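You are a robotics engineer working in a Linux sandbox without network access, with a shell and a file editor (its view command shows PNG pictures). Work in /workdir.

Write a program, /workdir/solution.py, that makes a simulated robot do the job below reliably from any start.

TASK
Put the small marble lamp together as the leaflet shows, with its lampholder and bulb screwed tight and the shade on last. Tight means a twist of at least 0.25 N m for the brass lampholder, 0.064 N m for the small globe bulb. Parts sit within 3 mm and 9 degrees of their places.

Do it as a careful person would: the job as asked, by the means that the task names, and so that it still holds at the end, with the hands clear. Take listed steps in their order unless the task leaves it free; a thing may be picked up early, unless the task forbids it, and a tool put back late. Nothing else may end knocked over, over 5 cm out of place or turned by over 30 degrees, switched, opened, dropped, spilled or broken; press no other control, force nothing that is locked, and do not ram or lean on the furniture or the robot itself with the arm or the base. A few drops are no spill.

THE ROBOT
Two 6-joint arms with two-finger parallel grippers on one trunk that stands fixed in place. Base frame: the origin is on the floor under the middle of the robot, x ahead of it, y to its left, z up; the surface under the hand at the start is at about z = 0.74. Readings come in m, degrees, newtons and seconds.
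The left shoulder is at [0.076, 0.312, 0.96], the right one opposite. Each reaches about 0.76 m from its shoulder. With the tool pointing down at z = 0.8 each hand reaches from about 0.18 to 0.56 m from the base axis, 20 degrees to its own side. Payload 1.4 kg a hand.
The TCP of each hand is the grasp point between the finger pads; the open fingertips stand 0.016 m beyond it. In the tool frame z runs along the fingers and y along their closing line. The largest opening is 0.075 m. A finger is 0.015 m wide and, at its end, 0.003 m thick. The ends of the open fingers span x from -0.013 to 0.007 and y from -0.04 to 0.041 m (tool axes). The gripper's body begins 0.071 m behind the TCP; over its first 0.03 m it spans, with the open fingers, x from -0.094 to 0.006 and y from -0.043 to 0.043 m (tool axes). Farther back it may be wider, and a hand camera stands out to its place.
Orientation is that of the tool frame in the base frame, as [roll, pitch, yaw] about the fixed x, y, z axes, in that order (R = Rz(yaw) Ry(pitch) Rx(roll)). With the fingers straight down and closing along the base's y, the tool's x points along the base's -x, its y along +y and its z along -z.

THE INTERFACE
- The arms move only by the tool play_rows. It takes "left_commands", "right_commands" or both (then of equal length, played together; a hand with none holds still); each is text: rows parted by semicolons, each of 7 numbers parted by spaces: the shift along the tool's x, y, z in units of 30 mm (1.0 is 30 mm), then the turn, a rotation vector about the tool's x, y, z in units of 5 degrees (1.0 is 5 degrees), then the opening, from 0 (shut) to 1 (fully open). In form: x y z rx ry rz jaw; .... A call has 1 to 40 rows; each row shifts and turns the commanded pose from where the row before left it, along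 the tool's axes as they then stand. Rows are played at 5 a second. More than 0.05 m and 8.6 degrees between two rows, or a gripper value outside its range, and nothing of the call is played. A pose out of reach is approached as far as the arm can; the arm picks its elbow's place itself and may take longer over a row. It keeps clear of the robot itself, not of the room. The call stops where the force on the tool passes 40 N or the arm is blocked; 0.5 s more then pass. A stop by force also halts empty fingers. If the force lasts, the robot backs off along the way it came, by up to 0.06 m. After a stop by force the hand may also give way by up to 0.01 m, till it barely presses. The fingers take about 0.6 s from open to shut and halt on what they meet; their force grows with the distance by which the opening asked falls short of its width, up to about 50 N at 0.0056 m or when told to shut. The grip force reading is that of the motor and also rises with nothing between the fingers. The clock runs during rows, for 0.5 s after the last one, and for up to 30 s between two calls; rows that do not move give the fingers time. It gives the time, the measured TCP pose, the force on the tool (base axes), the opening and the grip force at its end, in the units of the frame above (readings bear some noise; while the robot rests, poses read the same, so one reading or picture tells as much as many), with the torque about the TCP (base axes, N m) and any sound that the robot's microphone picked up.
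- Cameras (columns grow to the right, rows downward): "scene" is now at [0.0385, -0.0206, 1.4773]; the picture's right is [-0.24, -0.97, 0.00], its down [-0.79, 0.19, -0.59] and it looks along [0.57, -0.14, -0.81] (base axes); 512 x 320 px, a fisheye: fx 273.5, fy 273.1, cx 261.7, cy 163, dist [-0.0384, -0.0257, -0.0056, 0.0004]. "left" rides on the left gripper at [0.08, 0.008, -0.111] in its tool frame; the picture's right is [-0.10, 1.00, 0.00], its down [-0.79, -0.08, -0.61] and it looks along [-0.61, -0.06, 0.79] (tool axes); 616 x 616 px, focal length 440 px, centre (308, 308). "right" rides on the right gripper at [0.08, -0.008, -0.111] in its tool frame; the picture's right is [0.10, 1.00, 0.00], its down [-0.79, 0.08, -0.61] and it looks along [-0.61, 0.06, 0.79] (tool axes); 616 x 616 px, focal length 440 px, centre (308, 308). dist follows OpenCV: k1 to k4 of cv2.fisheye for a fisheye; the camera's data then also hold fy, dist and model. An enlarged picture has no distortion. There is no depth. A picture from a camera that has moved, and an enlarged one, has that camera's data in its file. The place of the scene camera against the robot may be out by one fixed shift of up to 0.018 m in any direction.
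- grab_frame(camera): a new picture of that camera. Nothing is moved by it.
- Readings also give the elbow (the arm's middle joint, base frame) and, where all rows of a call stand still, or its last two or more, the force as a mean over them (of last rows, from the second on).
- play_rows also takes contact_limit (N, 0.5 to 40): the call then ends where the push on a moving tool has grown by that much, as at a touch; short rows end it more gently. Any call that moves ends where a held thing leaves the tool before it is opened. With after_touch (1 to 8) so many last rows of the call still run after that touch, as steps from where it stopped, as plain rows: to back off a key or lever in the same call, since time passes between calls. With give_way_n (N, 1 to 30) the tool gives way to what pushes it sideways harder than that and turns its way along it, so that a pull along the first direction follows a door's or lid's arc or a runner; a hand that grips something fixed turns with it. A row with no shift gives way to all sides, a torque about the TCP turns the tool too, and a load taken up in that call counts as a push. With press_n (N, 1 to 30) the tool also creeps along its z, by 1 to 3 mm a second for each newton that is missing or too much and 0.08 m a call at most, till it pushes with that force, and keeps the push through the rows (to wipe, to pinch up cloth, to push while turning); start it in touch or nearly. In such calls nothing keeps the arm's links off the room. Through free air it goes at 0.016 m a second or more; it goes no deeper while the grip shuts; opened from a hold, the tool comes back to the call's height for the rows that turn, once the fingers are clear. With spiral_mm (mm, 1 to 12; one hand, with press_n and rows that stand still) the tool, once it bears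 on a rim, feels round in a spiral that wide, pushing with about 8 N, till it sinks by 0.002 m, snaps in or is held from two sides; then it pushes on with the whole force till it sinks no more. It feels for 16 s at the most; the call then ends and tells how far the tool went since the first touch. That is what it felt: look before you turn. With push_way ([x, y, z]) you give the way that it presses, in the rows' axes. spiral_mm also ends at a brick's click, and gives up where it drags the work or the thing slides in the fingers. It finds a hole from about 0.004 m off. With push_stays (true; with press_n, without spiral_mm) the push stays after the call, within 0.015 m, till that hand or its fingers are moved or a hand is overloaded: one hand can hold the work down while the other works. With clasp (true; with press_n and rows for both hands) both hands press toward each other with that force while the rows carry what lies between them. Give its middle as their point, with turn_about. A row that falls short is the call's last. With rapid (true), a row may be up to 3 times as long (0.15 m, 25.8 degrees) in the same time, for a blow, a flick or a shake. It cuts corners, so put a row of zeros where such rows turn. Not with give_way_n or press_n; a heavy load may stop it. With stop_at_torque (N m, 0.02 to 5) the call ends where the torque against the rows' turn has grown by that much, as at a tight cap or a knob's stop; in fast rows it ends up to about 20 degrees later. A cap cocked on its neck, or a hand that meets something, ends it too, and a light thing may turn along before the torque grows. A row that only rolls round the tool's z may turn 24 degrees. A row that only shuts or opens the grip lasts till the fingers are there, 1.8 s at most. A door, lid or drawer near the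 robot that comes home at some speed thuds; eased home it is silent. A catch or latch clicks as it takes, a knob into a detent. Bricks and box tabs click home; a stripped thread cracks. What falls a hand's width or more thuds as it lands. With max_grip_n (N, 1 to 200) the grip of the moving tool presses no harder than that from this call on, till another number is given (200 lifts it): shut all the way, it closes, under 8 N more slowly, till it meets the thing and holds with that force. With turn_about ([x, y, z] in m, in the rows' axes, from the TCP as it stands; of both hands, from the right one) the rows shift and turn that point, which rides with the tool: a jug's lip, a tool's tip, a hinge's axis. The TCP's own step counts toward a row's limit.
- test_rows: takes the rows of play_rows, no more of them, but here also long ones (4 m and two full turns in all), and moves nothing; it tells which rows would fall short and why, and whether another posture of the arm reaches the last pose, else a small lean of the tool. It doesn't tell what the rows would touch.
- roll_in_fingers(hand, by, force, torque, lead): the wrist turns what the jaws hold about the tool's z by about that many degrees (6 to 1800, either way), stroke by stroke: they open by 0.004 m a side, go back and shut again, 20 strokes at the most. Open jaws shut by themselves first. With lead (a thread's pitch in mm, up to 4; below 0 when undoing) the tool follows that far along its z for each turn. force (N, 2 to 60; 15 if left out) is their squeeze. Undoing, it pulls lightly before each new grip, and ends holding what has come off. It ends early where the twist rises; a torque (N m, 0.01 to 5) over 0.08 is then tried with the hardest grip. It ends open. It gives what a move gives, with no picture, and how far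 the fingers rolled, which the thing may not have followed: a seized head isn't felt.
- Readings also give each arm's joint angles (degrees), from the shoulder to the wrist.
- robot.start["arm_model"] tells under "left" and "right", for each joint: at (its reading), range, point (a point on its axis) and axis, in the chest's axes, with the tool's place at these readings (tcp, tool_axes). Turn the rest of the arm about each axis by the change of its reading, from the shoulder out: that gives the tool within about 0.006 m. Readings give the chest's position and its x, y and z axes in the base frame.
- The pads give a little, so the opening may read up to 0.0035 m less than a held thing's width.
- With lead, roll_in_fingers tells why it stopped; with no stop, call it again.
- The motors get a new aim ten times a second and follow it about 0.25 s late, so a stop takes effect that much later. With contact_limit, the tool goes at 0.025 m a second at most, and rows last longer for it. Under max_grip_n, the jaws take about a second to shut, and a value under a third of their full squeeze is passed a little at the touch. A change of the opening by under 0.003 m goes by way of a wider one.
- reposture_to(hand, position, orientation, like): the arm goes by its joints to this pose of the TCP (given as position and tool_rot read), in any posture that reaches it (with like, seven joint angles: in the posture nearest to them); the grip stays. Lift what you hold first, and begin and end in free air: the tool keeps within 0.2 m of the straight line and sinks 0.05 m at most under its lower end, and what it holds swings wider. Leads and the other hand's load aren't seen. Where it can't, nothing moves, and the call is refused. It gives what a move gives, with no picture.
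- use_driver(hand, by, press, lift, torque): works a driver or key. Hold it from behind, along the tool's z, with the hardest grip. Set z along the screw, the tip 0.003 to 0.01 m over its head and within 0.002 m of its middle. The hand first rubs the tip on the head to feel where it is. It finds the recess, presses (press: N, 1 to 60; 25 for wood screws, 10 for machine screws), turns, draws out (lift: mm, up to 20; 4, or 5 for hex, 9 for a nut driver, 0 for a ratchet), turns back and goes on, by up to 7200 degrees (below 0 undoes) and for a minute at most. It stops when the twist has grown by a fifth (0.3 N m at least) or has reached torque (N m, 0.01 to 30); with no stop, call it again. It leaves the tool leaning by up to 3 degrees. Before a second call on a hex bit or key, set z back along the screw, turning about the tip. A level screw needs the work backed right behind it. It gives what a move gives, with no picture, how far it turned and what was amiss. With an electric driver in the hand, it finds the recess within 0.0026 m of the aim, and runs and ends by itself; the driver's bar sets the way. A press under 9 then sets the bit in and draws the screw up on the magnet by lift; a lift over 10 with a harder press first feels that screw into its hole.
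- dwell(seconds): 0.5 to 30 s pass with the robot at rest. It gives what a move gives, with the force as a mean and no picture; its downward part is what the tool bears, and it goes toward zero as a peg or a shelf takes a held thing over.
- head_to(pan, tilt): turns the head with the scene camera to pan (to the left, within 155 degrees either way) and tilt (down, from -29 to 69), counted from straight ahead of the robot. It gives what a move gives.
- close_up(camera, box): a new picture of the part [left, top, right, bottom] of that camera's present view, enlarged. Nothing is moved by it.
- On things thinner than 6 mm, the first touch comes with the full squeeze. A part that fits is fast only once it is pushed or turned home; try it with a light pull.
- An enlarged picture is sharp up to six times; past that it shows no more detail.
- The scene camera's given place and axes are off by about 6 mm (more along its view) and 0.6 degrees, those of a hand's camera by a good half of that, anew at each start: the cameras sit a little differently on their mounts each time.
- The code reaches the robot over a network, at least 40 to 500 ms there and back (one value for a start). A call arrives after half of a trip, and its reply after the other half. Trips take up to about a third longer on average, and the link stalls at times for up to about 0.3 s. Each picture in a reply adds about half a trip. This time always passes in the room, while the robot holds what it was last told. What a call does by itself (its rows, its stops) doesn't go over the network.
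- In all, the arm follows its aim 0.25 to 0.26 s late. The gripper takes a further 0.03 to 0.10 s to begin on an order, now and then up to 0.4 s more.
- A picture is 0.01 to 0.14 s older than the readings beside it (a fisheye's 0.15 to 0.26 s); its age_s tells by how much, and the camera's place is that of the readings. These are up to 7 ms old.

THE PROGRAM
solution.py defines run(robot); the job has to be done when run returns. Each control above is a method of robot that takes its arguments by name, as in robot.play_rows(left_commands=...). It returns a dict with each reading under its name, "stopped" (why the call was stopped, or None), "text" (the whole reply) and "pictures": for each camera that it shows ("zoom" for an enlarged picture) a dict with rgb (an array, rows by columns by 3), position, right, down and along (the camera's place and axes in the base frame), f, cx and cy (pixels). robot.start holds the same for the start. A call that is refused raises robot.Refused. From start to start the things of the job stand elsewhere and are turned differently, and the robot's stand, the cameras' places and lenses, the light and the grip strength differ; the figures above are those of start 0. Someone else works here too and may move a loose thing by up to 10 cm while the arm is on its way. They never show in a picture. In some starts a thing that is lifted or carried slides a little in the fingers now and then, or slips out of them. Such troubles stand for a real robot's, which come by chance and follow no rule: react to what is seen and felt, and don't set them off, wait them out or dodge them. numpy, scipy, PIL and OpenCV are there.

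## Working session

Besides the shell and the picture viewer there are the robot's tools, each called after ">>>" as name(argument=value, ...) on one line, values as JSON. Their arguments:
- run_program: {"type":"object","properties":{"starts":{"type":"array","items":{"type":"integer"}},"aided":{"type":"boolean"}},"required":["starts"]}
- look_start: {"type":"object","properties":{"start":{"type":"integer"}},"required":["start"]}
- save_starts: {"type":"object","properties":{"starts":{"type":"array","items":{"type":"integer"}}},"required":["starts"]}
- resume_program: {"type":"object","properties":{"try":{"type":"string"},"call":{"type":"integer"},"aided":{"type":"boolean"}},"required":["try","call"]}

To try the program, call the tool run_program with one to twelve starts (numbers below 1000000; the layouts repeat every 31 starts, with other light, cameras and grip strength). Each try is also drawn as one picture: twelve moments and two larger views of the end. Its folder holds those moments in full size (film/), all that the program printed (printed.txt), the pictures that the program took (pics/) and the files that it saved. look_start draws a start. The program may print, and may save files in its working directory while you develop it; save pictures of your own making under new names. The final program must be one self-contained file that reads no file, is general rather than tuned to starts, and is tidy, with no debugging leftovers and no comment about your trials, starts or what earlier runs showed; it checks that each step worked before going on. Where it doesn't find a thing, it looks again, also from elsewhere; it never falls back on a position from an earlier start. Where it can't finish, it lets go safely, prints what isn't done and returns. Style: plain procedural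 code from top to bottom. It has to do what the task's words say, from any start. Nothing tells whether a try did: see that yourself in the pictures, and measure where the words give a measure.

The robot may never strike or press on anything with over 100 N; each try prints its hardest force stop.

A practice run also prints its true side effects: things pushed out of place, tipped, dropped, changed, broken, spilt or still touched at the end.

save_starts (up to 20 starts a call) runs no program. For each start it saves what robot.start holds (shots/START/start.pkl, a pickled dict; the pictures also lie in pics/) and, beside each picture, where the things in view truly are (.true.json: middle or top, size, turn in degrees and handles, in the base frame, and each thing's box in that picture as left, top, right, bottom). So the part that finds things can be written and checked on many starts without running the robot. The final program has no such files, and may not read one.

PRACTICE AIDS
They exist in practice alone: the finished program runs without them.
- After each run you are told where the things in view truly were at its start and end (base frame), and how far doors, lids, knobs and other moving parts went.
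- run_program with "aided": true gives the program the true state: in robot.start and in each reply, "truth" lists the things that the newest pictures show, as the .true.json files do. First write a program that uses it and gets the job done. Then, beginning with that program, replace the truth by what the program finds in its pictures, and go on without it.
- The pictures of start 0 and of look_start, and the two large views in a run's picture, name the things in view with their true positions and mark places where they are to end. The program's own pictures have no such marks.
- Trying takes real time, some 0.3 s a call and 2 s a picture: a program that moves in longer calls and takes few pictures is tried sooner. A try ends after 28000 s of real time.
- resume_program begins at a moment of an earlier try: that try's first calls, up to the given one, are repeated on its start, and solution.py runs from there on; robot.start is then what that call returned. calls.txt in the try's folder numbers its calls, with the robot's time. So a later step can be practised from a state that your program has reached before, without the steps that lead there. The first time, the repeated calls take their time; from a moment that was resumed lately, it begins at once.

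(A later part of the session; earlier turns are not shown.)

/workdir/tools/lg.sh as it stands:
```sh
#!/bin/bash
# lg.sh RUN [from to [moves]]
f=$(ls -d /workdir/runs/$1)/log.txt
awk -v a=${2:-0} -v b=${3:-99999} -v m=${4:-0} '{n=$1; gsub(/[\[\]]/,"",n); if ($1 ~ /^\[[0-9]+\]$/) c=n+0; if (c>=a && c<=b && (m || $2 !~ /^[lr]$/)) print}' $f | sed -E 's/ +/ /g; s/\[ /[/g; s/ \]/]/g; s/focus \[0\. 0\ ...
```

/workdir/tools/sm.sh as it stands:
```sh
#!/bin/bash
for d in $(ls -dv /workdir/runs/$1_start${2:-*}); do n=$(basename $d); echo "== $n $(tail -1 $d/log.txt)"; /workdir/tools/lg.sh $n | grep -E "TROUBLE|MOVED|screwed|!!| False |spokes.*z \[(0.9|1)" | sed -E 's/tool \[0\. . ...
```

>>> run_program(starts=[125,129,130,131,132,133,135,136,138,139,155,157], aided=true)

```text
start 125: the program ran to its end; ended at 938 s after 767 calls; force stops 0; side effects: none; picture: runs/043_start125/film.png
truly, at the start (base frame, m): tall marble taper middle [0.423, 0.469, 0.77], turned 144.0 degrees; brass band middle [0.49, 0.365, 0.757], turned -90.0 degrees; brass band middle [0.49, 0.295, 0.757], turned -90.0 degrees; brass band middle [0.49, 0.225, 0.757], turned -90.0 degrees; green marble block middle [0.252, 0.089, 0.747], turned 93.0 degrees; green marble block middle [0.609, 0.276, 0.747], turned -12.0 degrees; flared marble block middle [0.261, -0.001, 0.765], turned 99.0 degrees; small linen lampshade middle [0.612, -0.254, 0.785], turned 98.0 degrees; brass lampholder middle [0.242, -0.243, 0.759], turned -146.0 degrees; small globe bulb middle [0.315, -0.094, 0.772], turned 22.0 degrees; marble lamp foot middle [0.405, 0.02, 0.835], turned -90.0 degrees
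truly, at the end (base frame, m): tall marble taper middle [0.405, 0.02, 0.794], turned 89.0 degrees; brass band middle [0.405, 0.02, 0.845], turned 179.0 degrees; brass band middle [0.405, 0.02, 0.864], turned 179.0 degrees; brass band middle [0.405, 0.02, 0.826], turned 179.0 degrees; green marble block middle [0.405, 0.02, 0.836], turned 89.0 degrees; green marble block middle [0.405, 0.02, 0.855], turned -91.0 degrees; flared marble block middle [0.405, 0.02, 0.892], turned 89.0 degrees; small linen lampshade middle [0.406, 0.02, 0.978], turned 150.0 degrees; brass lampholder middle [0.405, 0.02, 0.936], turned 179.0 degrees; small globe bulb middle [0.405, 0.02, 0.971], turned -8.0 degrees
After 5 of 10 parts: the left arm stopped: stopped in row 2 (left hand): the held thing left the tool; the commanded pose is now the measured one.
The lamp is put together.

start 129: the program ran to its end; ended at 931 s after 749 calls; force stops 0; side effects: none; picture: runs/043_start129/film.png
truly, at the start (base frame, m): tall marble taper middle [0.347, 0.367, 0.77], turned 157.0 degrees; brass band middle [0.49, 0.265, 0.757], turned -90.0 degrees; brass band middle [0.49, 0.195, 0.757], turned -90.0 degrees; brass band middle [0.49, 0.125, 0.757], turned -90.0 degrees; green marble block middle [0.311, 0.239, 0.747], turned -43.0 degrees; green marble block middle [0.387, 0.208, 0.747], turned 82.0 degrees; flared marble block middle [0.331, 0.095, 0.765], turned -38.0 degrees; small linen lampshade middle [0.465, -0.253, 0.785], turned -90.0 degrees; brass lampholder middle [0.257, -0.051, 0.759], turned 175.0 degrees; marble lamp foot middle [0.405, -0.08, 0.835], turned -90.0 degrees
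truly, at the end (base frame, m): tall marble taper middle [0.403, -0.083, 0.794], turned -3.0 degrees; brass band middle [0.403, -0.083, 0.826], turned 177.0 degrees; brass band middle [0.402, -0.083, 0.864], turned 177.0 degrees; green marble block middle [0.403, -0.083, 0.836], turned 87.0 degrees; flared marble block middle [0.403, -0.082, 0.892], turned -92.0 degrees; small linen lampshade middle [0.402, -0.082, 0.978], turned -93.0 degrees; brass lampholder middle [0.403, -0.083, 0.936], turned 135.0 degrees; small globe bulb middle [0.403, -0.083, 0.971], turned 154.0 degrees; model shelf middle [0.355, 0.905, 0.757], turned 0.0 degrees
The lamp is put together.

start 130: the program ran to its end; ended at 990 s after 739 calls; force stops 0; side effects: none; picture: runs/043_start130/film.png
truly, at the start (base frame, m): tall marble taper middle [0.312, 0.083, 0.77], turned -75.0 degrees; brass band middle [0.49, 0.215, 0.757], turned -90.0 degrees; brass band middle [0.49, 0.145, 0.757], turned -90.0 degrees; brass band middle [0.49, 0.075, 0.757], turned -90.0 degrees; green marble block middle [0.241, -0.13, 0.747], turned -14.0 degrees; green marble block middle [0.346, 0.298, 0.747], turned -91.0 degrees; flared marble block middle [0.285, -0.299, 0.765], turned -1.0 degrees; small linen lampshade middle [0.528, -0.433, 0.785], turned -56.0 degrees; brass lampholder middle [0.474, -0.249, 0.759], turned -109.0 degrees; small globe bulb middle [0.357, -0.376, 0.772], turned -104.0 degrees; marble lamp foot middle [0.405, -0.13, 0.835], turned -90.0 degrees; leaflet middle [0.701, -0.097, 0.873], turned -88.0 degrees
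truly, at the end (base frame, m): tall marble taper middle [0.405, -0.13, 0.794], turned -91.0 degrees; brass band middle [0.405, -0.13, 0.826], turned 179.0 degrees; brass band middle [0.405, -0.13, 0.845], turned -1.0 degrees; green marble block middle [0.405, -0.13, 0.836], turned -1.0 degrees; flared marble block middle [0.405, -0.131, 0.892], turned 0.0 degrees; small linen lampshade middle [0.406, -0.13, 0.978], turned 32.0 degrees; brass lampholder middle [0.405, -0.13, 0.936], turned -43.0 degrees; small globe bulb middle [0.405, -0.13, 0.971], turned 31.0 degrees; model shelf middle [0.355, 0.855, 0.757], turned 0.0 degrees
After 4 of 10 parts: the left arm stopped: stopped in row 3 (left hand): the held thing left the tool; the commanded pose is now the measured one.
The lamp is put together.

start 131: the program ran to its end; ended at 983 s after 804 calls; force stops 0; side effects: none; picture: runs/043_start131/film.png
truly, at the start (base frame, m): tall marble taper middle [0.346, 0.366, 0.77], turned 23.0 degrees; brass band middle [0.54, 0.365, 0.757], turned -90.0 degrees; brass band middle [0.54, 0.295, 0.757], turned -90.0 degrees; brass band middle [0.54, 0.225, 0.757], turned -90.0 degrees; green marble block middle [0.399, 0.21, 0.747], turned 102.0 degrees; green marble block middle [0.45, 0.346, 0.747], turned 168.0 degrees; flared marble block middle [0.326, 0.17, 0.765], turned -46.0 degrees; small linen lampshade middle [0.476, -0.218, 0.785], turned 93.0 degrees; brass lampholder middle [0.331, -0.05, 0.759], turned -4.0 degrees; small globe bulb middle [0.314, -0.17, 0.772], turned -56.0 degrees; marble lamp foot middle [0.455, 0.02, 0.835], turned -90.0 degrees
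truly, at the end (base frame, m): tall marble taper middle [0.455, 0.02, 0.794], turned 0.0 degrees; brass band middle [0.455, 0.02, 0.826], turned 180.0 degrees; brass band middle [0.455, 0.02, 0.864], turned 180.0 degrees; brass band middle [0.455, 0.02, 0.845], turned 180.0 degrees; green marble block middle [0.455, 0.02, 0.836], turned 90.0 degrees; flared marble block middle [0.455, 0.02, 0.892], turned -180.0 degrees; small linen lampshade middle [0.454, 0.021, 0.978], turned 153.0 degrees; brass lampholder middle [0.455, 0.02, 0.936], turned 23.0 degrees; small globe bulb middle [0.455, 0.02, 0.971], turned -39.0 degrees
After 3 of 10 parts: the left arm stopped: stopped in row 3 (left hand): the held thing left the tool; the commanded pose is now the measured one.
After 4 of 10 parts: the green isn't between the fingers.
The lamp is put together.

start 132: the program ran to its end; ended at 966 s after 738 calls; force stops 0; side effects: none; picture: runs/043_start132/film.png
truly, at the start (base frame, m): tall marble taper middle [0.329, 0.054, 0.77], turned -63.0 degrees; brass band middle [0.54, 0.315, 0.757], turned -90.0 degrees; brass band middle [0.54, 0.175, 0.757], turned -90.0 degrees; green marble block middle [0.45, 0.119, 0.747], turned -141.0 degrees; green marble block middle [0.317, 0.16, 0.747], turned 4.0 degrees; flared marble block middle [0.489, -0.159, 0.765], turned 68.0 degrees; small linen lampshade middle [0.474, -0.317, 0.785], turned 40.0 degrees; brass lampholder middle [0.314, -0.201, 0.759], turned 89.0 degrees; small globe bulb middle [0.286, -0.413, 0.772], turned 170.0 degrees; marble lamp foot middle [0.455, -0.03, 0.835], turned -90.0 degrees
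truly, at the end (base frame, m): tall marble taper middle [0.455, -0.03, 0.794], turned -90.0 degrees; brass band middle [0.455, -0.03, 0.864], turned 179.0 degrees; brass band middle [0.455, -0.03, 0.845], turned 180.0 degrees; brass band middle [0.455, -0.03, 0.826], turned 179.0 degrees; green marble block middle [0.455, -0.03, 0.836], turned 180.0 degrees; green marble block middle [0.455, -0.03, 0.855], turned -1.0 degrees; flared marble block middle [0.455, -0.03, 0.892], turned 179.0 degrees; small linen lampshade middle [0.454, -0.03, 0.978], turned 150.0 degrees; brass lampholder middle [0.455, -0.03, 0.936], turned -144.0 degrees; small globe bulb middle [0.455, -0.03, 0.971], turned -24.0 degrees
The lamp is put together.

start 133: the program ran to its end; ended at 1123 s after 780 calls; force stops 0; side effects: none; picture: runs/043_start133/film.png
truly, at the start (base frame, m): tall marble taper middle [0.345, 0.124, 0.77], turned -117.0 degrees; brass band middle [0.54, 0.315, 0.757], turned -90.0 degrees; brass band middle [0.54, 0.245, 0.757], turned -90.0 degrees; brass band middle [0.54, 0.175, 0.757], turned -90.0 degrees; green marble block middle [0.455, 0.266, 0.747], turned -163.0 degrees; green marble block middle [0.395, 0.402, 0.747], turned -165.0 degrees; flared marble block middle [0.342, 0.034, 0.765], turned 6.0 degrees; small linen lampshade middle [0.588, -0.354, 0.785], turned -151.0 degrees; brass lampholder middle [0.319, -0.074, 0.759], turned -84.0 degrees; small globe bulb middle [0.343, -0.29, 0.772], turned -163.0 degrees; marble lamp foot middle [0.455, -0.03, 0.835], turned -90.0 degrees
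truly, at the end (base frame, m): tall marble taper middle [0.455, -0.03, 0.794], turned -90.0 degrees; brass band middle [0.455, -0.03, 0.826], turned 180.0 degrees; brass band middle [0.455, -0.03, 0.845], turned 180.0 degrees; brass band middle [0.455, -0.03, 0.864], turned 179.0 degrees; green marble block middle [0.455, -0.03, 0.836], turned 89.0 degrees; green marble block middle [0.455, -0.03, 0.855], turned -2.0 degrees; small linen lampshade middle [0.456, -0.029, 0.977], turned -90.0 degrees; brass lampholder middle [0.455, -0.03, 0.935], turned -44.0 degrees; small globe bulb middle [0.455, -0.03, 0.971], turned -26.0 degrees
The lamp is put together.

start 135: the program ran to its end; ended at 948 s after 745 calls; force stops 0; side effects: none; picture: runs/043_start135/film.png
truly, at the start (base frame, m): tall marble taper middle [0.278, -0.011, 0.77], turned -151.0 degrees; brass band middle [0.49, 0.265, 0.757], turned -90.0 degrees; brass band middle [0.49, 0.195, 0.757], turned -90.0 degrees; brass band middle [0.49, 0.125, 0.757], turned -90.0 degrees; green marble block middle [0.517, 0.012, 0.747], turned -166.0 degrees; green marble block middle [0.247, 0.143, 0.747], turned 159.0 degrees; flared marble block middle [0.364, 0.058, 0.765], turned -8.0 degrees; small linen lampshade middle [0.531, -0.497, 0.785], turned 91.0 degrees; brass lampholder middle [0.255, -0.219, 0.759], turned -101.0 degrees; small globe bulb middle [0.496, -0.212, 0.772], turned -25.0 degrees; marble lamp foot middle [0.405, -0.08, 0.835], turned -90.0 degrees; leaflet middle [0.738, -0.177, 0.873], turned -97.0 degrees
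truly, at the end (base frame, m): tall marble taper middle [0.404, -0.08, 0.794], turned 180.0 degrees; brass band middle [0.404, -0.08, 0.826], turned 179.0 degrees; brass band middle [0.405, -0.08, 0.864], turned 179.0 degrees; green marble block middle [0.405, -0.08, 0.836], turned 180.0 degrees; green marble block middle [0.404, -0.08, 0.855], turned 89.0 degrees; small linen lampshade middle [0.403, -0.079, 0.978], turned 150.0 degrees; brass lampholder middle [0.405, -0.08, 0.936], turned -151.0 degrees; small globe bulb middle [0.405, -0.08, 0.971], turned 81.0 degrees; model shelf middle [0.355, 0.905, 0.757], turned 0.0 degrees
After 2 of 10 parts: the green isn't where it should be.
The lamp is put together.

start 136: the program ran to its end; ended at 1091 s after 759 calls; force stops 0; side effects: none; picture: runs/043_start136/film.png
truly, at the start (base frame, m): tall marble taper middle [0.256, 0.083, 0.77], turned -83.0 degrees; brass band middle [0.49, 0.265, 0.757], turned -90.0 degrees; brass band middle [0.49, 0.195, 0.757], turned -90.0 degrees; brass band middle [0.49, 0.125, 0.757], turned -90.0 degrees; green marble block middle [0.35, 0.353, 0.747], turned -151.0 degrees; green marble block middle [0.275, -0.015, 0.747], turned -143.0 degrees; flared marble block middle [0.592, -0.049, 0.765], turned -91.0 degrees; small linen lampshade middle [0.502, -0.418, 0.785], turned 44.0 degrees; brass lampholder middle [0.559, -0.152, 0.759], turned -43.0 degrees; small globe bulb middle [0.356, -0.336, 0.772], turned 99.0 degrees; marble lamp foot middle [0.405, -0.08, 0.835], turned -90.0 degrees
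truly, at the end (base frame, m): tall marble taper middle [0.404, -0.08, 0.794], turned -90.0 degrees; brass band middle [0.404, -0.08, 0.826], turned 179.0 degrees; brass band middle [0.404, -0.08, 0.864], turned 179.0 degrees; green marble block middle [0.405, -0.081, 0.836], turned 179.0 degrees; green marble block middle [0.405, -0.08, 0.855], turned 179.0 degrees; small linen lampshade middle [0.405, -0.08, 0.978], turned 151.0 degrees; brass lampholder middle [0.405, -0.08, 0.936], turned -104.0 degrees; small globe bulb middle [0.405, -0.08, 0.971], turned -171.0 degrees; model shelf middle [0.355, 0.905, 0.757], turned 0.0 degrees
After 4 of 10 parts: the green isn't where it should be.
The lamp is put together.

start 138: the program ran to its end; ended at 1070 s after 721 calls; force stops 0; side effects: none; picture: runs/043_start138/film.png
truly, at the start (base frame, m): tall marble taper middle [0.357, 0.012, 0.77], turned 121.0 degrees; brass band middle [0.44, 0.215, 0.757], turned -90.0 degrees; brass band middle [0.44, 0.145, 0.757], turned -90.0 degrees; brass band middle [0.44, 0.075, 0.757], turned -90.0 degrees; green marble block middle [0.39, 0.316, 0.747], turned -39.0 degrees; green marble block middle [0.274, 0.116, 0.747], turned 88.0 degrees; flared marble block middle [0.47, -0.084, 0.765], turned 58.0 degrees; small linen lampshade middle [0.29, -0.342, 0.785], turned -107.0 degrees; brass lampholder middle [0.21, -0.183, 0.759], turned 132.0 degrees; small globe bulb middle [0.471, -0.468, 0.772], turned 138.0 degrees; marble lamp foot middle [0.355, -0.13, 0.835], turned -90.0 degrees; leaflet middle [0.656, 0.006, 0.873], turned -81.0 degrees
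truly, at the end (base frame, m): tall marble taper middle [0.355, -0.13, 0.794], turned 90.0 degrees; brass band middle [0.355, -0.131, 0.826], turned 180.0 degrees; flared marble block middle [0.355, -0.13, 0.892], turned 90.0 degrees; small linen lampshade middle [0.356, -0.129, 0.978], turned 32.0 degrees; brass lampholder middle [0.355, -0.13, 0.936], turned 110.0 degrees; small globe bulb middle [0.355, -0.13, 0.971], turned -58.0 degrees; model shelf middle [0.305, 0.855, 0.757], turned 0.0 degrees; model end panel middle [0.43, 0.838, 0.782], turned -180.0 degrees
The lamp is put together.

start 139: the program ran to its end; ended at 1040 s after 738 calls; force stops 0; side effects: none; picture: runs/043_start139/film.png
truly, at the start (base frame, m): tall marble taper middle [0.389, 0.455, 0.77], turned -42.0 degrees; brass band middle [0.44, 0.315, 0.757], turned -90.0 degrees; brass band middle [0.44, 0.245, 0.757], turned -90.0 degrees; brass band middle [0.44, 0.175, 0.757], turned -90.0 degrees; green marble block middle [0.306, 0.228, 0.747], turned -160.0 degrees; green marble block middle [0.511, 0.063, 0.747], turned -115.0 degrees; flared marble block middle [0.221, -0.028, 0.765], turned 107.0 degrees; small linen lampshade middle [0.464, -0.434, 0.785], turned 100.0 degrees; brass lampholder middle [0.21, -0.223, 0.759], turned 4.0 degrees; small globe bulb middle [0.386, -0.162, 0.772], turned 179.0 degrees; marble lamp foot middle [0.355, -0.03, 0.835], turned -90.0 degrees; leaflet middle [0.681, -0.084, 0.873], turned -83.0 degrees
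truly, at the end (base frame, m): tall marble taper middle [0.355, -0.03, 0.794], turned -91.0 degrees; flared marble block middle [0.355, -0.029, 0.892], turned 90.0 degrees; small linen lampshade middle [0.355, -0.03, 0.978], turned -94.0 degrees; brass lampholder middle [0.355, -0.03, 0.936], turned 13.0 degrees; small globe bulb middle [0.355, -0.03, 0.971], turned 164.0 degrees
After 2 of 10 parts: the green isn't where it should be.
The lamp is put together.

start 155: the program ran to its end; ended at 964 s after 777 calls; force stops 0; side effects: none; picture: runs/043_start155/film.png
truly, at the start (base frame, m): tall marble taper middle [0.612, 0.143, 0.77], turned 130.0 degrees; brass band middle [0.54, 0.315, 0.757], turned -90.0 degrees; brass band middle [0.54, 0.245, 0.757], turned -90.0 degrees; brass band middle [0.54, 0.175, 0.757], turned -90.0 degrees; green marble block middle [0.685, 0.233, 0.747], turned 110.0 degrees; green marble block middle [0.332, 0.318, 0.747], turned -158.0 degrees; flared marble block middle [0.301, -0.144, 0.765], turned -124.0 degrees; small linen lampshade middle [0.532, -0.312, 0.785], turned -80.0 degrees; brass lampholder middle [0.552, -0.157, 0.759], turned 78.0 degrees; small globe bulb middle [0.351, -0.49, 0.772], turned 176.0 degrees; marble lamp foot middle [0.455, -0.03, 0.835], turned -90.0 degrees
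truly, at the end (base frame, m): tall marble taper middle [0.455, -0.03, 0.794], turned 89.0 degrees; brass band middle [0.455, -0.031, 0.845], turned 179.0 degrees; brass band middle [0.455, -0.03, 0.826], turned 180.0 degrees; brass band middle [0.455, -0.03, 0.864], turned 179.0 degrees; green marble block middle [0.455, -0.03, 0.855], turned -1.0 degrees; green marble block middle [0.455, -0.03, 0.836], turned 179.0 degrees; flared marble block middle [0.455, -0.03, 0.892], turned -91.0 degrees; small linen lampshade middle [0.456, -0.03, 0.978], turned 28.0 degrees; brass lampholder middle [0.455, -0.03, 0.936], turned 154.0 degrees; small globe bulb middle [0.455, -0.03, 0.971], turned -48.0 degrees
After 1 of 10 parts: the left arm stopped: stopped in row 3 (left hand): the held thing left the tool; the commanded pose is now the measured one.
The lamp is put together.

start 157: the program ran to its end; ended at 1128 s after 724 calls; force stops 0; side effects: none; picture: runs/043_start157/film.png
truly, at the start (base frame, m): tall marble taper middle [0.481, 0.138, 0.77], turned 177.0 degrees; brass band middle [0.44, 0.415, 0.757], turned -90.0 degrees; brass band middle [0.44, 0.345, 0.757], turned -90.0 degrees; brass band middle [0.44, 0.275, 0.757], turned -90.0 degrees; green marble block middle [0.347, 0.279, 0.747], turned -68.0 degrees; green marble block middle [0.586, 0.427, 0.747], turned -107.0 degrees; flared marble block middle [0.281, -0.109, 0.765], turned -50.0 degrees; small linen lampshade middle [0.499, -0.316, 0.785], turned -65.0 degrees; brass lampholder middle [0.402, -0.098, 0.759], turned 101.0 degrees; small globe bulb middle [0.229, -0.225, 0.772], turned 150.0 degrees; marble lamp foot middle [0.355, 0.07, 0.835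], turned -90.0 degrees; leaflet middle [0.661, 0.055, 0.873], turned -90.0 degrees
truly, at the end (base frame, m): tall marble taper middle [0.355, 0.07, 0.794], turned -180.0 degrees; flared marble block middle [0.355, 0.07, 0.892], turned 0.0 degrees; small linen lampshade middle [0.355, 0.07, 0.978], turned 31.0 degrees; brass lampholder middle [0.355, 0.07, 0.936], turned 80.0 degrees; small globe bulb middle [0.355, 0.07, 0.971], turned -152.0 degrees
The lamp is put together.
```

```bash
cd /workdir && tools/sm.sh 043 "*" 190
```

```text
== 043_start125 [767] real 1579 cpu 47 routes 2
[253] !! play_rows stopped in row 2 left hand: the held thing left the tool
[253] TROUBLE the left arm stopped: stopped in row 2 left hand: the held thing left the tool
[258] ** MOVED brass band [0.486 0.295 0.757] -86.0 0
[553] screwed 114 median 0.07 last [0.26 0.48 0.33 0.31 -0.04 0.36 0.45 0.67]
[715] screwed 73 median 0.05 last [0.05 0.07 0.07 0.06 0.07 0.12 0.37 0.36]
[733] spokes 0.5 -> 0.5 TRUE yaw 152.0 tilt 2 z [1.022 1.117] 
[738] spokes 1.0 -> 1.0 TRUE yaw 151.0 tilt 1 z [1.008 1.101] 
[742] spokes -1.6 -> -1.6 TRUE yaw 149.0 tilt 1 z [1.009 1.104] 
[745] spokes -1.3 -> -1.3 TRUE yaw 149.0 tilt 1 z [1.009 1.104] 
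[767] spokes -1.1 -> -1.1 TRUE yaw 150.0 tilt 0 z [0.933 1.023] 
== 043_start129 [749] real 1490 cpu 39 routes 3
[552] screwed 112 median 0.07 last [0.43 0.38 0.39 0.3 0.3 0.05 0.49 0.59]
[696] screwed 74 median 0.06 last [0.05 0.02 0.08 0.09 0.17 0.12 0.39 0.28]
[714] spokes 0.8 -> 0.8 TRUE yaw -92.0 tilt 1 z [1.026 1.118] 
[720] spokes 0.3 -> 0.3 TRUE yaw -92.0 tilt 1 z [1.01 1.102] 
[749] spokes -1.5 -> -3.0 TRUE yaw -93.0 tilt 0 z [0.933 1.023] 
== 043_start130 [739] real 1562 cpu 48 routes 3
[217] !! play_rows stopped in row 3 left hand: the held thing left the tool
[217] TROUBLE the left arm stopped: stopped in row 3 left hand: the held thing left the tool
[540] screwed 100 median 0.07 last [0.05 0.09 0.17 0.11 0.12 0.2 0.42 0.45]
[684] screwed 73 median 0.05 last [0.06 -0.05 0.08 0.07 0.07 0.12 0.35 0.33]
[708] spokes 120.8 -> 120.8 TRUE yaw 32.0 tilt 1 z [1.024 1.118] 
[712] spokes 120.4 -> 120.4 TRUE yaw 32.0 tilt 0 z [1.009 1.1] 
[739] spokes 119.4 -> 123.4 TRUE yaw 32.0 tilt 0 z [0.933 1.023] 
== 043_start131 [804] real 1664 cpu 54 routes 3
[178] !! play_rows stopped in row 3 left hand: the held thing left the tool
[178] TROUBLE the left arm stopped: stopped in row 3 left hand: the held thing left the tool
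[247] TROUBLE the green isnt between the fingers [take check_hold]
[588] screwed 100 median 0.08 last [0.09 0.07 0.13 0.14 0.09 0.09 0.47 0.46]
[752] screwed 74 median 0.06 last [0.01 0.05 0.06 0.04 0.15 0.1 0.26 0.44]
[775] spokes 1.7 -> 1.7 TRUE yaw 155.0 tilt 1 z [1.023 1.117] 
[780] spokes 0.2 -> 0.2 TRUE yaw 153.0 tilt 2 z [1.009 1.104] 
[804] spokes 0.6 -> 3.1 TRUE yaw 153.0 tilt 0 z [0.933 1.023] 
== 043_start132 [738] real 1591 cpu 44 routes 2
[540] screwed 113 median 0.07 last [0.16 0.15 0.42 0.39 0.45 0.4 0.68 0.53]
[687] screwed 76 median 0.05 last [0.07 0.08 0.17 0.17 0.15 0.17 0.37 0.51]
[705] spokes 121.4 -> 122.9 TRUE yaw 153.0 tilt 1 z [1.025 1.118] 
[710] spokes 119.3 -> 119.3 TRUE yaw 150.0 tilt 0 z [1.009 1.1] 
[738] spokes 119.0 -> 119.5 TRUE yaw 150.0 tilt 0 z [0.933 1.023] 
== 043_start133 [780] real 1866 cpu 52 routes 4
[569] screwed 120 median 0.08 last [0.53 0.37 0.48 0.38 0.6 0.4 0.45 0.56]
[721] screwed 73 median 0.05 last [0.03 0.0 0.05 0.06 0.03 0.1 0.2 0.25]
[742] spokes 122.5 -> 127.0 TRUE yaw -83.0 tilt 4 z [1.02 1.125] 
[747] spokes 120.1 -> 120.1 TRUE yaw -90.0 tilt 1 z [1.007 1.1] 
[780] spokes 119.6 -> 120.1 TRUE yaw -90.0 tilt 0 z [0.932 1.022] 
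== 043_start135 [745] real 1544 cpu 46 routes 5
[124] ** MOVED green marble block [0.219 0.191 0.747] 160.0 0
[124] look left green False [green 0.07/131] tool [-0. 0. 0. 0. 0. 0.] 
[126] look left green False [green 0.06/130] tool [-0. -0. 0. 0. 0. 0.] 
[126] TROUBLE the green isnt where it should be [take check_look]
[534] screwed 106 median 0.06 last [0.22 0.34 0.33 0.35 0.4 0.4 0.5 0.59]
[679] screwed 76 median 0.06 last [0.07 0.06 0.17 0.13 0.46 0.12 0.42 0.45]
[698] spokes 0.7 -> 3.7 TRUE yaw 154.0 tilt 1 z [1.025 1.117] 
[702] spokes -0.2 -> 0.3 TRUE yaw 150.0 tilt 0 z [1.01 1.101] 
[745] spokes -0.9 -> 1.1 TRUE yaw 150.0 tilt 0 z [0.933 1.023] 
== 043_start136 [759] real 1811 cpu 52 routes 4
[220] ** MOVED green marble block [0.223 0.004 0.747] -148.0 0
[220] look left green False [green 0.04/126] 
[222] look left green False [green 0.06/126] tool [-0. 0. 0. 0. 0. 0.] 
[222] TROUBLE the green isnt where it should be [take check_look]
[562] screwed 112 median 0.09 last [0.41 0.33 0.43 0.42 0.47 0.42 0.72 0.45]
[705] screwed 74 median 0.06 last [0.03 0.06 0.07 0.07 0.15 0.13 0.29 0.22]
[726] spokes 123.4 -> 121.9 TRUE yaw 152.0 tilt 1 z [1.021 1.113] 
[730] spokes 120.2 -> 120.7 TRUE yaw 151.0 tilt 0 z [1.011 1.102] 
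[759] spokes 120.0 -> 121.0 TRUE yaw 151.0 tilt 0 z [0.933 1.023] 
== 043_start138 [721] real 1694 cpu 55 routes 5
[363] ** MOVED brass lampholder [0.27 0.039 0.759] 117.0 0
[537] screwed 105 median 0.08 last [0.12 0.2 0.21 0.28 0.35 0.37 0.47 0.49]
[677] screwed 74 median 0.05 last [0.05 0.02 0.06 0.04 0.11 0.12 0.49 0.37]
[695] spokes 121.2 -> 121.2 TRUE yaw 33.0 tilt 2 z [1.025 1.121] 
[699] spokes 120.3 -> 120.3 TRUE yaw 32.0 tilt 1 z [1.009 1.101] 
[721] spokes 120.0 -> 123.0 TRUE yaw 32.0 tilt 0 z [0.933 1.023] 
== 043_start139 [738] real 1684 cpu 49 routes 5
[127] ** MOVED green marble block [0.368 0.228 0.747] -158.0 0
[127] look left green False [green 0.77/53 green 0.01/121] 
[129] TROUBLE the green isnt where it should be [take check_look]
[535] screwed 103 median 0.07 last [-0.03 0.14 0.05 0.41 0.37 0.37 0.44 0.51]
[680] screwed 73 median 0.06 last [0.07 0.08 0.05 0.05 0.07 0.13 0.23 0.24]
[707] spokes 121.7 -> 121.7 TRUE yaw -91.0 tilt 1 z [1.027 1.119] 
[712] spokes 121.1 -> 121.1 TRUE yaw -92.0 tilt 1 z [1.01 1.102] 
[738] spokes 118.2 -> 117.2 TRUE yaw -94.0 tilt 0 z [0.933 1.023] 
== 043_start155 [777] real 1628 cpu 51 routes 3
[96] !! play_rows stopped in row 3 left hand: the held thing left the tool
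[96] TROUBLE the left arm stopped: stopped in row 3 left hand: the held thing left the tool
[101] ** MOVED brass band [0.535 0.176 0.757] -89.0 0
[560] screwed 117 median 0.08 last [0.34 0.38 0.28 0.45 0.28 0.04 0.68 0.92]
[717] screwed 75 median 0.06 last [0.01 0.05 0.06 0.12 0.23 0.18 0.34 0.41]
[736] spokes 119.7 -> 119.7 TRUE yaw 29.0 tilt 1 z [1.026 1.121] 
[740] spokes 121.3 -> 121.3 TRUE yaw 29.0 tilt 0 z [1.011 1.102] 
[746] spokes 118.6 -> 118.6 TRUE yaw 28.0 tilt 0 z [1.01 1.101] 
[752] spokes 121.4 -> 121.4 TRUE yaw 29.0 tilt 0 z [1.009 1.1] 
[777] spokes 119.0 -> 117.5 TRUE yaw 28.0 tilt 0 z [0.933 1.023] 
== 043_start157 [724] real 1823 cpu 40 routes 4
[504] screwed 107 median 0.07 last [0.29 0.28 0.27 -0.08 0.26 0.38 0.42 0.48]
[653] screwed 73 median 0.05 last [0.06 0.01 0.02 0.01 0.06 0.04 0.45 0.27]
[678] spokes 122.5 -> 122.5 TRUE yaw 34.0 tilt 1 z [1.023 1.116] 
[683] spokes 120.6 -> 120.6 TRUE yaw 32.0 tilt 1 z [1.007 1.099] 
[724] spokes 120.9 -> 121.4 TRUE yaw 31.0 tilt 0 z [0.933 1.023] 
```

```bash
cd /workdir && grep -E "^\[(53[0-9]|54[0-9]|55[0-9]|56[0-5])\]" runs/043_start155/log.txt | cut -c1-200; echo; grep -E "^\[(53[5-9]|54[0-9]|55[0-9]|56[0-9]|57[0-5])\]" runs/043_start133/log.txt | cut -c1-200
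```

```text
[530]      r t657 n1 true [448.7 -36.3 959.4] yaw 45.6 lag [ 1.5  0.9  1.8  0.2 -0.6  0.6] F [ 0.2 -0.2  0.2] T [ 0.02 -0.01  0.12] Tz 0.07 o 41.6 g 31.7 
[531]      r t658 n1 true [447.7 -35.3 959.4] yaw 30.8 lag [ 1.7  0.3  1.9  0.  -0.5  0.8] F [ 0.4 -0.5  0.3] T [0.04 0.05 0.19] Tz 0.08 o 41.6 g 31.5 
[532]      r t659 n1 true [447.8 -35.2 959.2] yaw 15.6 lag [ 2.5 -1.5  1.8 -0.1 -0.8  0.5] F [ 0.8 -0.7 -0. ] T [ 0.09 -0.04  0.23] Tz 0.1 o 41.6 g 31.2 
[533]      r t660 n1 true [447.  -32.8 959.6] yaw 0.5 lag [ 1.8 -1.   2.2 -0.2 -0.4  0.5] F [ 0.5 -0.5  0.4] T [0.04 0.03 0.18] Tz 0.01 o 41.6 g 31.7 
[534]      r t661 n2 true [446.6 -33.4 959.3] yaw 0.1 lag [-0.2 -0.6 -0.1 -0.2  0.   0.1] F [ 0.  -0.1  0. ] T [0.   0.   0.03] Tz 0.02 o 59.7 g 0.2 
[535]      r t665 n14 true [450.7 -39.1 958.4] yaw 90.1 lag [-1.8  0.3  0.9  0.1 -0.2  0.1] F [-0.5  0.3  0. ] T [-0.01 -0.14 -0.08] Tz 0.02 o 59.7 g 0.1 
[536]      r t667 n2 true [452.5 -38.8 958.5] yaw 90.3 lag [ 0.   0.7  1.1  0.1 -0.6  0.3] F [-0.2  0.3  0. ] T [-0.04 -0.12 -0.01] Tz -0.03 o 41.9 g 30.3 {'max_grip_n': 35}
[537]      r t668 n1 true [451.3 -37.9 958.7] yaw 75.8 lag [ 0.7  1.3  1.3  0.2 -0.6  0.8] F [ 0.1 -0.1  0.2] T [-0.   -0.01  0.15] Tz 0.09 o 41.9 g 30.0 
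[538]      r t669 n1 true [449.2 -36.5 958.3] yaw 60.8 lag [ 0.4  1.9  0.9  0.1 -0.6  0.8] F [ 0.   0.2 -0. ] T [-0.04 -0.06  0.1 ] Tz 0.11 o 41.9 g 30.3 
[539]      r t670 n1 true [448.5 -36.2 958.8] yaw 45.9 lag [ 1.3  0.9  1.4  0.  -0.6  0.9] F [ 0.3 -0.2  0.2] T [-0.01  0.    0.17] Tz 0.11 o 41.8 g 29.6 
[540]      r t671 n1 true [447.2 -35.3 958.7] yaw 30.9 lag [ 1.2  0.2  1.3 -0.1 -0.6  0.9] F [ 0.4 -0.3  0. ] T [ 0.04 -0.05  0.19] Tz 0.08 o 41.8 g 29.8 
[541]      r t672 n1 true [447.  -34.1 958.7] yaw 16.0 lag [ 1.7 -0.4  1.3 -0.2 -0.6  1. ] F [ 0.7 -0.5 -0. ] T [ 0.06 -0.02  0.26] Tz 0.16 o 41.8 g 30.1 
[542]      r t673 n1 true [447.  -33.8 958.9] yaw 13.1 lag [ 1.8 -0.4  1.6 -0.3 -0.6  1.1] F [ 0.7 -0.6  0.1] T [ 0.06 -0.02  0.3 ] Tz 0.13 o 41.8 g 30.2 
[543]      r t674 n1 true [446.5 -32.9 958.6] yaw 1.7 lag [ 1.4 -1.1  1.2 -0.5 -0.4  1.6] F [ 1.1 -0.9 -0.1] T [ 0.12 -0.04  0.48] Tz 0.43 o 41.7 g 30.1 
[544]      r t675 n2 true [446.5 -32.8 959.5] yaw 0.5 lag [ 0.1  0.1  1.  -0.1  0.   0.4] F [ 0.1 -0.3  0.3] T [0.02 0.04 0.12] Tz 0.02 o 60.0 g 0.0 
[545]      r t679 n14 true [451.  -39.  958.8] yaw 90.1 lag [-1.5  0.4  1.4  0.1 -0.2  0.1] F [-0.4  0.2  0.2] T [-0.02 -0.11 -0.05] Tz -0.02 o 60.0 g 0.0 
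[546]      r t680 n2 true [452.8 -39.  958.7] yaw 90.3 lag [ 0.3  0.5  1.3 -0.  -0.3  0.3] F [-0.1 -0.   0.3] T [-0.06 -0.02  0.05] Tz -0.07 o 42.0 g 32.1 {'max_grip_n': 35}
[547]      r t681 n1 true [452.1 -38.2 958.4] yaw 88.2 lag [-0.   1.2  1.   0.4 -0.5  1.2] F [ 0.1 -0.5  0.3] T [0.06 0.05 0.31] Tz 0.17 o 42.0 g 32.4 
[548]      r t682 n1 true [451.7 -37.9 958.8] yaw 86.0 lag [-0.1  1.5  1.4  0.6 -0.5  2. ] F [ 0.2 -1.1  0.6] T [0.11 0.12 0.51] Tz 0.23 o 42.0 g 32.6 
[549]      r t683 n1 true [451.2 -37.9 958.6] yaw 83.3 lag [-0.2  1.4  1.1  0.8 -0.6  2.3] F [ 0.4 -1.2  0.3] T [0.2  0.1  0.56] Tz 0.32 o 42.0 g 32.1 
[550]      r t683 n1 true [450.8 -37.8 958.5] yaw 80.2 lag [-0.2  1.5  1.1  0.8 -0.8  2.2] F [ 0.4 -1.   0.2] T [0.21 0.04 0.49] Tz 0.38 o 42.0 g 32.6 
[551]      r t684 n1 true [450.7 -37.7 958.3] yaw 77.8 lag [-0.   1.5  0.8  0.6 -0.8  2.9] F [ 0.5 -1.4  0.3] T [0.18 0.12 0.68] Tz 0.42 o 42.0 g 32.5 
[552]      r t685 n1 true [450.9 -36.8 958.7] yaw 74.7 lag [ 0.5  2.3  1.2  0.5 -0.9  2.7] F [ 0.5 -1.1  0.3] T [0.11 0.11 0.62] Tz 0.47 o 42.2 g 32.7 
[553]      r t686 n1 true [450.4 -36.4 958.4] yaw 71.2 lag [ 0.4  2.5  1.   0.5 -1.1  2.3] F [ 0.5 -0.5 -0.1] T [0.11 0.01 0.44] Tz 0.34 o 42.3 g 28.9 
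[554]      r t687 n1 true [450.7 -36.  958.6] yaw 68.6 lag [ 1.1  2.8  1.1  0.7 -1.2  2.6] F [ 0.8 -0.8 -0.1] T [0.16 0.06 0.56] Tz 0.38 o 42.3 g 28.6 
[555]      r t688 n1 true [451.3 -34.9 958.5] yaw 65.1 lag [ 2.   3.8  1.1  0.5 -1.2  2.1] F [ 0.8 -0.1 -0.3] T [0.06 0.03 0.41] Tz 0.28 o 42.0 g 27.2 
[556]      r t689 n1 true [450.8 -34.5 958.2] yaw 62.4 lag [ 1.9  4.   0.8  0.5 -1.   2.4] F [ 0.9 -0.2 -0.3] T [0.07 0.07 0.47] Tz 0.45 o 41.8 g 26.5 
[557]      r t690 n1 true [450.6 -34.7 958.5] yaw 59.1 lag [ 2.   3.6  1.1  0.4 -1.1  2.1] F [ 0.8 -0.1 -0.3] T [0.03 0.03 0.39] Tz 0.28 o 41.5 g 29.2 
[558]      r t691 n1 true [451.3 -34.1 958.9] yaw 54.8 lag [ 3.1  3.9  1.6  0.7 -1.1  0.8] F [ 0.7  0.7 -0.5] T [ 0.02 -0.04  0.09] Tz 0.04 o 40.8 g 25.9 
[559]      r t692 n1 true [452.  -32.4 958.8] yaw 42.3 lag [ 5.   4.6  1.4  0.4 -1.5  3.3] F [ 2.2 -0.5 -0.8] T [0.15 0.12 0.71] Tz 0.68 o 39.7 g 29.4 
[560]      r t693 n1 true [452.  -32.4 958.9] yaw 40.0 lag [ 5.2  4.4  1.5  0.3 -1.6  4. ] F [ 2.6 -1.  -0.9] T [0.24 0.13 0.91] Tz 0.92 o 39.7 g 29.4 
[560] screwed 117 median 0.08 last [0.34, 0.38, 0.28, 0.45, 0.28, 0.04, 0.68, 0.92]
[561]      r t694 n2 true [452.5 -31.6 960.8] yaw 36.6 lag [ 0.7  0.9  2.2  0.3 -0.4  0.5] F [ 0.1 -0.3  0.4] T [0.07 0.02 0.13] Tz 0.04 o 63.6 g 0.1 
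[562]      r t695 n2 true [451.9 -33.4 985.6] yaw 36.2 lag [ 0.  -1.  -2.2 -0.1  0.3  0.2] F [ 0.5 -0.4 -0.6] T [0.11 0.05 0.11] Tz 0.03 o 63.6 g 0.1 
[564] look right holder True cpu 0.2 [('holder', '0.94/249', '0.84/174')] tool [-0.7  0.4 -0.4 -0.   0.   0.3] focus [-0.3 -0.4  0.5  0.4]  TRUE [0.455, -0.03, 0.936] yaw 154.0 tilt 0 z [0.917, 0.955]
[564] ==== step 8 bulb
[565]      r t702 n27 true [ 345.1 -486.3  839.4] yaw -45.3 lag [ 0.6  1.5  0.3 -0.3 -0.3  0.2] F [-0.   1.2  0.6] T [-0.19 -0.03 -0.06] Tz -0.03 o 61.7 g 0.1 

[535]      r t771 n1 true [452.  -36.8 959. ] yaw 75.6 lag [ 1.4  1.8  0.6  0.3 -0.4  0.4] F [ 0.3  0.2 -0.1] T [0.01 0.03 0.08] Tz 0.06 o 39.4 g 32.3 
[536]      r t772 n1 true [450.5 -35.8 958.9] yaw 60.8 lag [ 1.7  1.7  0.6  0.1 -0.4  0.6] F [ 0.4  0.2 -0.2] T [-0.03  0.04  0.13] Tz 0.06 o 39.4 g 32.8 
[537]      r t773 n1 true [450.4 -36.3 959. ] yaw 45.6 lag [ 3.3 -0.3  0.7  0.2 -0.4  0.4] F [ 1.1 -0.7 -0.2] T [0.14 0.14 0.25] Tz 0.12 o 39.4 g 32.6 
[538]      r t774 n1 true [448.5 -34.  958.8] yaw 30.7 lag [ 2.4  0.1  0.5 -0.1 -0.4  0.5] F [ 0.8 -0.3 -0.2] T [0.04 0.07 0.18] Tz 0.07 o 39.4 g 32.6 
[539]      r t775 n1 true [448.1 -32.7 958.6] yaw 15.9 lag [ 2.6 -0.7  0.4  0.  -0.8  0.7] F [ 1.2 -0.5 -0.6] T [ 0.11 -0.05  0.27] Tz 0.05 o 39.4 g 32.7 
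[540]      r t776 n1 true [447.8 -31.2 958.5] yaw 0.5 lag [ 2.3 -1.4  0.4 -0.1 -0.4  0.3] F [ 1.  -0.6 -0.3] T [0.09 0.02 0.2 ] Tz 0.09 o 39.4 g 32.7 
[541]      r t778 n2 true [447.6 -32.1 958.6] yaw 0.3 lag [ 0.  -0.7  0.1  0.  -0.1  0.1] F [ 0.2 -0.3 -0.1] T [ 0.07 -0.03  0.09] Tz -0.01 o 60.4 g 0.1 
[542]      r t781 n14 true [450.9 -38.2 959.1] yaw 90.2 lag [-1.8  0.9  1.   0.2 -0.1  0.1] F [-0.4  0.4  0. ] T [ 0.01 -0.11 -0.11] Tz 0.04 o 60.4 g 0.0 
[543]      r t783 n2 true [453.2 -38.9 958.7] yaw 90.2 lag [ 0.5  0.2  0.6  0.2 -0.4  0. ] F [ 0.   0.2 -0.1] T [ 0.05 -0.07 -0.06] Tz 0.07 o 39.4 g 33.7 {'max_grip_n': 35}
[544]      r t784 n1 true [451.5 -38.3 958.7] yaw 76.3 lag [ 0.9  0.3  0.6  0.2 -0.5  1.1] F [ 0.4 -0.9  0.2] T [0.07 0.07 0.34] Tz 0.12 o 39.4 g 33.2 
[545]      r t785 n1 true [449.8 -37.3 958.5] yaw 61.6 lag [ 1.   0.3  0.5  0.1 -0.6  1.4] F [ 0.6 -0.9  0.1] T [0.1  0.08 0.39] Tz 0.13 o 39.4 g 33.5 
[546]      r t787 n1 true [448.5 -36.3 958.6] yaw 47.0 lag [ 1.3 -0.3  0.6  0.1 -0.8  1.8] F [ 1.  -1.2 -0.1] T [0.2  0.06 0.49] Tz 0.26 o 39.4 g 33.6 
[547]      r t788 n1 true [448.  -35.9 958.6] yaw 44.0 lag [ 1.1 -0.2  0.7  0.1 -0.7  1.8] F [ 0.9 -1.2 -0. ] T [0.2  0.07 0.5 ] Tz 0.36 o 39.4 g 33.8 
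[548]      r t788 n1 true [448.1 -35.9 958.5] yaw 40.5 lag [ 1.4 -0.6  0.5 -0.  -0.6  1.4] F [ 0.9 -1.1 -0.1] T [0.16 0.06 0.4 ] Tz 0.12 o 39.4 g 33.4 
[549]      r t790 n1 true [446.6 -34.  958.2] yaw 25.7 lag [ 0.9 -0.7  0.2 -0.2 -0.5  1.5] F [ 1.  -1.  -0.2] T [0.17 0.02 0.43] Tz 0.45 o 39.4 g 33.5 
[550]      r t791 n1 true [446.6 -33.8 958.3] yaw 22.7 lag [ 1.  -0.9  0.4 -0.3 -0.6  1.5] F [ 1.  -0.9 -0.3] T [ 0.15 -0.04  0.43] Tz 0.32 o 39.4 g 33.5 
[551]      r t792 n1 true [446.5 -33.5 958.3] yaw 19.9 lag [ 1.  -1.   0.4 -0.3 -0.5  1.7] F [ 1.1 -1.1 -0.3] T [ 0.18 -0.02  0.47] Tz 0.28 o 39.4 g 33.5 
[552]      r t792 n1 true [446.4 -33.1 958.5] yaw 16.9 lag [ 0.9 -1.1  0.6 -0.3 -0.4  1.7] F [ 1.1 -1.2 -0.2] T [0.19 0.02 0.51] Tz 0.3 o 39.4 g 33.0 
[553]      r t794 n1 true [446.3 -32.8 958.6] yaw 14.2 lag [ 0.9 -1.2  0.7 -0.4 -0.3  2. ] F [ 1.2 -1.4 -0.1] T [0.21 0.05 0.59] Tz 0.29 o 39.4 g 33.5 
[554]      r t794 n1 true [446.  -32.4 958.6] yaw 11.1 lag [ 0.6 -1.2  0.7 -0.4 -0.2  1.9] F [ 1.2 -1.4 -0.1] T [0.22 0.04 0.58] Tz 0.33 o 39.4 g 33.0 
[555]      r t795 n1 true [445.9 -32.  958.5] yaw 8.2 lag [ 0.5 -1.3  0.6 -0.4 -0.3  2. ] F [ 1.3 -1.4 -0.2] T [0.22 0.   0.62] Tz 0.27 o 39.4 g 33.5 
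[556]      r t796 n1 true [445.9 -31.6 958.4] yaw 4.7 lag [ 0.5 -1.3  0.5 -0.5 -0.1  1.6] F [ 1.  -1.1 -0.1] T [0.17 0.03 0.48] Tz 0.35 o 39.4 g 34.3 
[557]      r t797 n1 true [445.9 -31.3 958.4] yaw 2.0 lag [ 0.5 -1.5  0.5 -0.4  0.2  1.9] F [ 1.2 -1.4 -0.1] T [0.22 0.09 0.58] Tz 0.34 o 39.4 g 33.1 
[558]      r t798 n2 true [445.7 -31.9 959.3] yaw 0.6 lag [ 0.  -0.5  0.9 -0.1  0.1  0.4] F [ 0.1 -0.4  0.3] T [0.04 0.04 0.12] Tz 0.02 o 60.6 g 0.1 
[559]      r t802 n14 true [451.3 -39.6 958.4] yaw 90.2 lag [-1.4 -0.5  0.4  0.  -0.3 -0. ] F [-0.4  0.1 -0.1] T [ 0.03 -0.14 -0.1 ] Tz -0.02 o 60.6 g 0.1 
[560]      r t804 n2 true [453.3 -38.9 959. ] yaw 90.5 lag [ 0.5  0.2  1.1  0.  -0.6  0.3] F [-0.1 -0.1  0.2] T [-0.03 -0.04  0.07] Tz 0.19 o 39.9 g 33.3 {'max_grip_n': 35}
[561]      r t805 n1 true [452.8 -38.6 959.1] yaw 88.9 lag [ 0.4  0.4  1.2  0.3 -0.9  1.7] F [ 0.2 -1.3  0.5] T [0.07 0.07 0.52] Tz 0.29 o 39.9 g 33.1 
[562]      r t806 n1 true [452.  -37.9 959.1] yaw 86.5 lag [ 0.   1.   1.2  0.6 -1.1  2.3] F [ 0.4 -1.6  0.5] T [0.13 0.08 0.68] Tz 0.53 o 39.9 g 32.9 
[563]      r t807 n1 true [451.9 -37.9 958.8] yaw 83.3 lag [ 0.3  0.9  0.8  0.4 -1.   2.1] F [ 0.4 -1.3  0.3] T [0.09 0.07 0.57] Tz 0.37 o 39.9 g 33.2 
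[564]      r t808 n1 true [451.4 -37.7 958.6] yaw 80.4 lag [ 0.3  1.   0.7  0.3 -1.1  2.2] F [ 0.4 -1.3  0.2] T [0.1  0.06 0.6 ] Tz 0.48 o 39.9 g 33.6 
[565]      r t809 n1 true [452.  -38.9 959. ] yaw 77.3 lag [ 1.4 -0.3  1.1  0.6 -1.2  2.1] F [ 0.7 -1.8  0.4] T [0.21 0.1  0.64] Tz 0.38 o 39.9 g 33.1 
[566]      r t810 n1 true [450.8 -37.5 958.8] yaw 74.9 lag [ 0.5  0.9  0.9  0.6 -1.3  2.7] F [ 0.7 -1.7  0.2] T [0.19 0.07 0.71] Tz 0.6 o 39.9 g 33.8 
[567]      r t811 n1 true [450.5 -37.5 958.7] yaw 71.6 lag [ 0.6  0.7  0.8  0.6 -1.4  2.4] F [ 0.7 -1.5  0. ] T [0.21 0.03 0.63] Tz 0.4 o 39.9 g 33.8 
[568]      r t812 n1 true [450.5 -37.5 958.4] yaw 69.2 lag [ 1.   0.5  0.5  0.3 -1.3  3. ] F [ 1.  -1.9  0.2] T [0.2  0.12 0.8 ] Tz 0.45 o 39.9 g 33.7 
[569]      r t813 n1 true [450.2 -37.2 958.7] yaw 66.1 lag [ 1.   0.5  0.8  0.1 -1.   2.9] F [ 0.8 -1.9  0.3] T [0.13 0.14 0.78] Tz 0.56 o 39.9 g 33.7 
[569] screwed 120 median 0.08 last [0.53, 0.37, 0.48, 0.38, 0.6, 0.4, 0.45, 0.56]
[570]      r t814 n2 true [451.  -37.9 958.7] yaw 63.9 lag [ 1.  -0.6  0.1  0.1 -0.1  0.7] F [ 0.5 -0.9  0.2] T [0.09 0.13 0.26] Tz 0.07 o 63.7 g 0.1 
[571]      r t815 n3 true [450.8 -38.  984. ] yaw 63.4 lag [ 0.7 -0.7 -5.9 -0.1  0.4  0.3] F [ 1.1  0.1 -1.6] T [0.16 0.07 0.12] Tz 0.0 o 63.7 g 0.0 
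[573] look right holder True cpu 0.1 [('holder', '0.97/256', '0.84/107')] tool [ 0.6 -0.1  0.3 -0.  -0.  -0. ] focus [ 0.1 -0.2  1.1 -0. ]  TRUE [0.455, -0.03, 0.935] yaw -44.0 tilt 0 z [0.916, 0.954]
[573] ==== step 8 bulb
[574]      r t823 n21 true [ 340.  -287.9  840. ] yaw -45.3 lag [ 1.   1.   1.4  0.1 -0.1 -0.2] F [-1.   1.   1.8] T [-0.02  0.07 -0.15] Tz 0.01 o 61.8 g 0.1 
[575] look right bulb True cpu 0.1 [('bulb', '0.92/103')] tool [ 0.1  0.6 -0.6  0.3  0.1  0.1] focus [-0.2  0.1 -0.  -0.1]  TRUE [0.343, -0.29, 0.772] yaw -163.0 tilt 0 z [0.74, 0.804] diff [-0.7 -1.9
```

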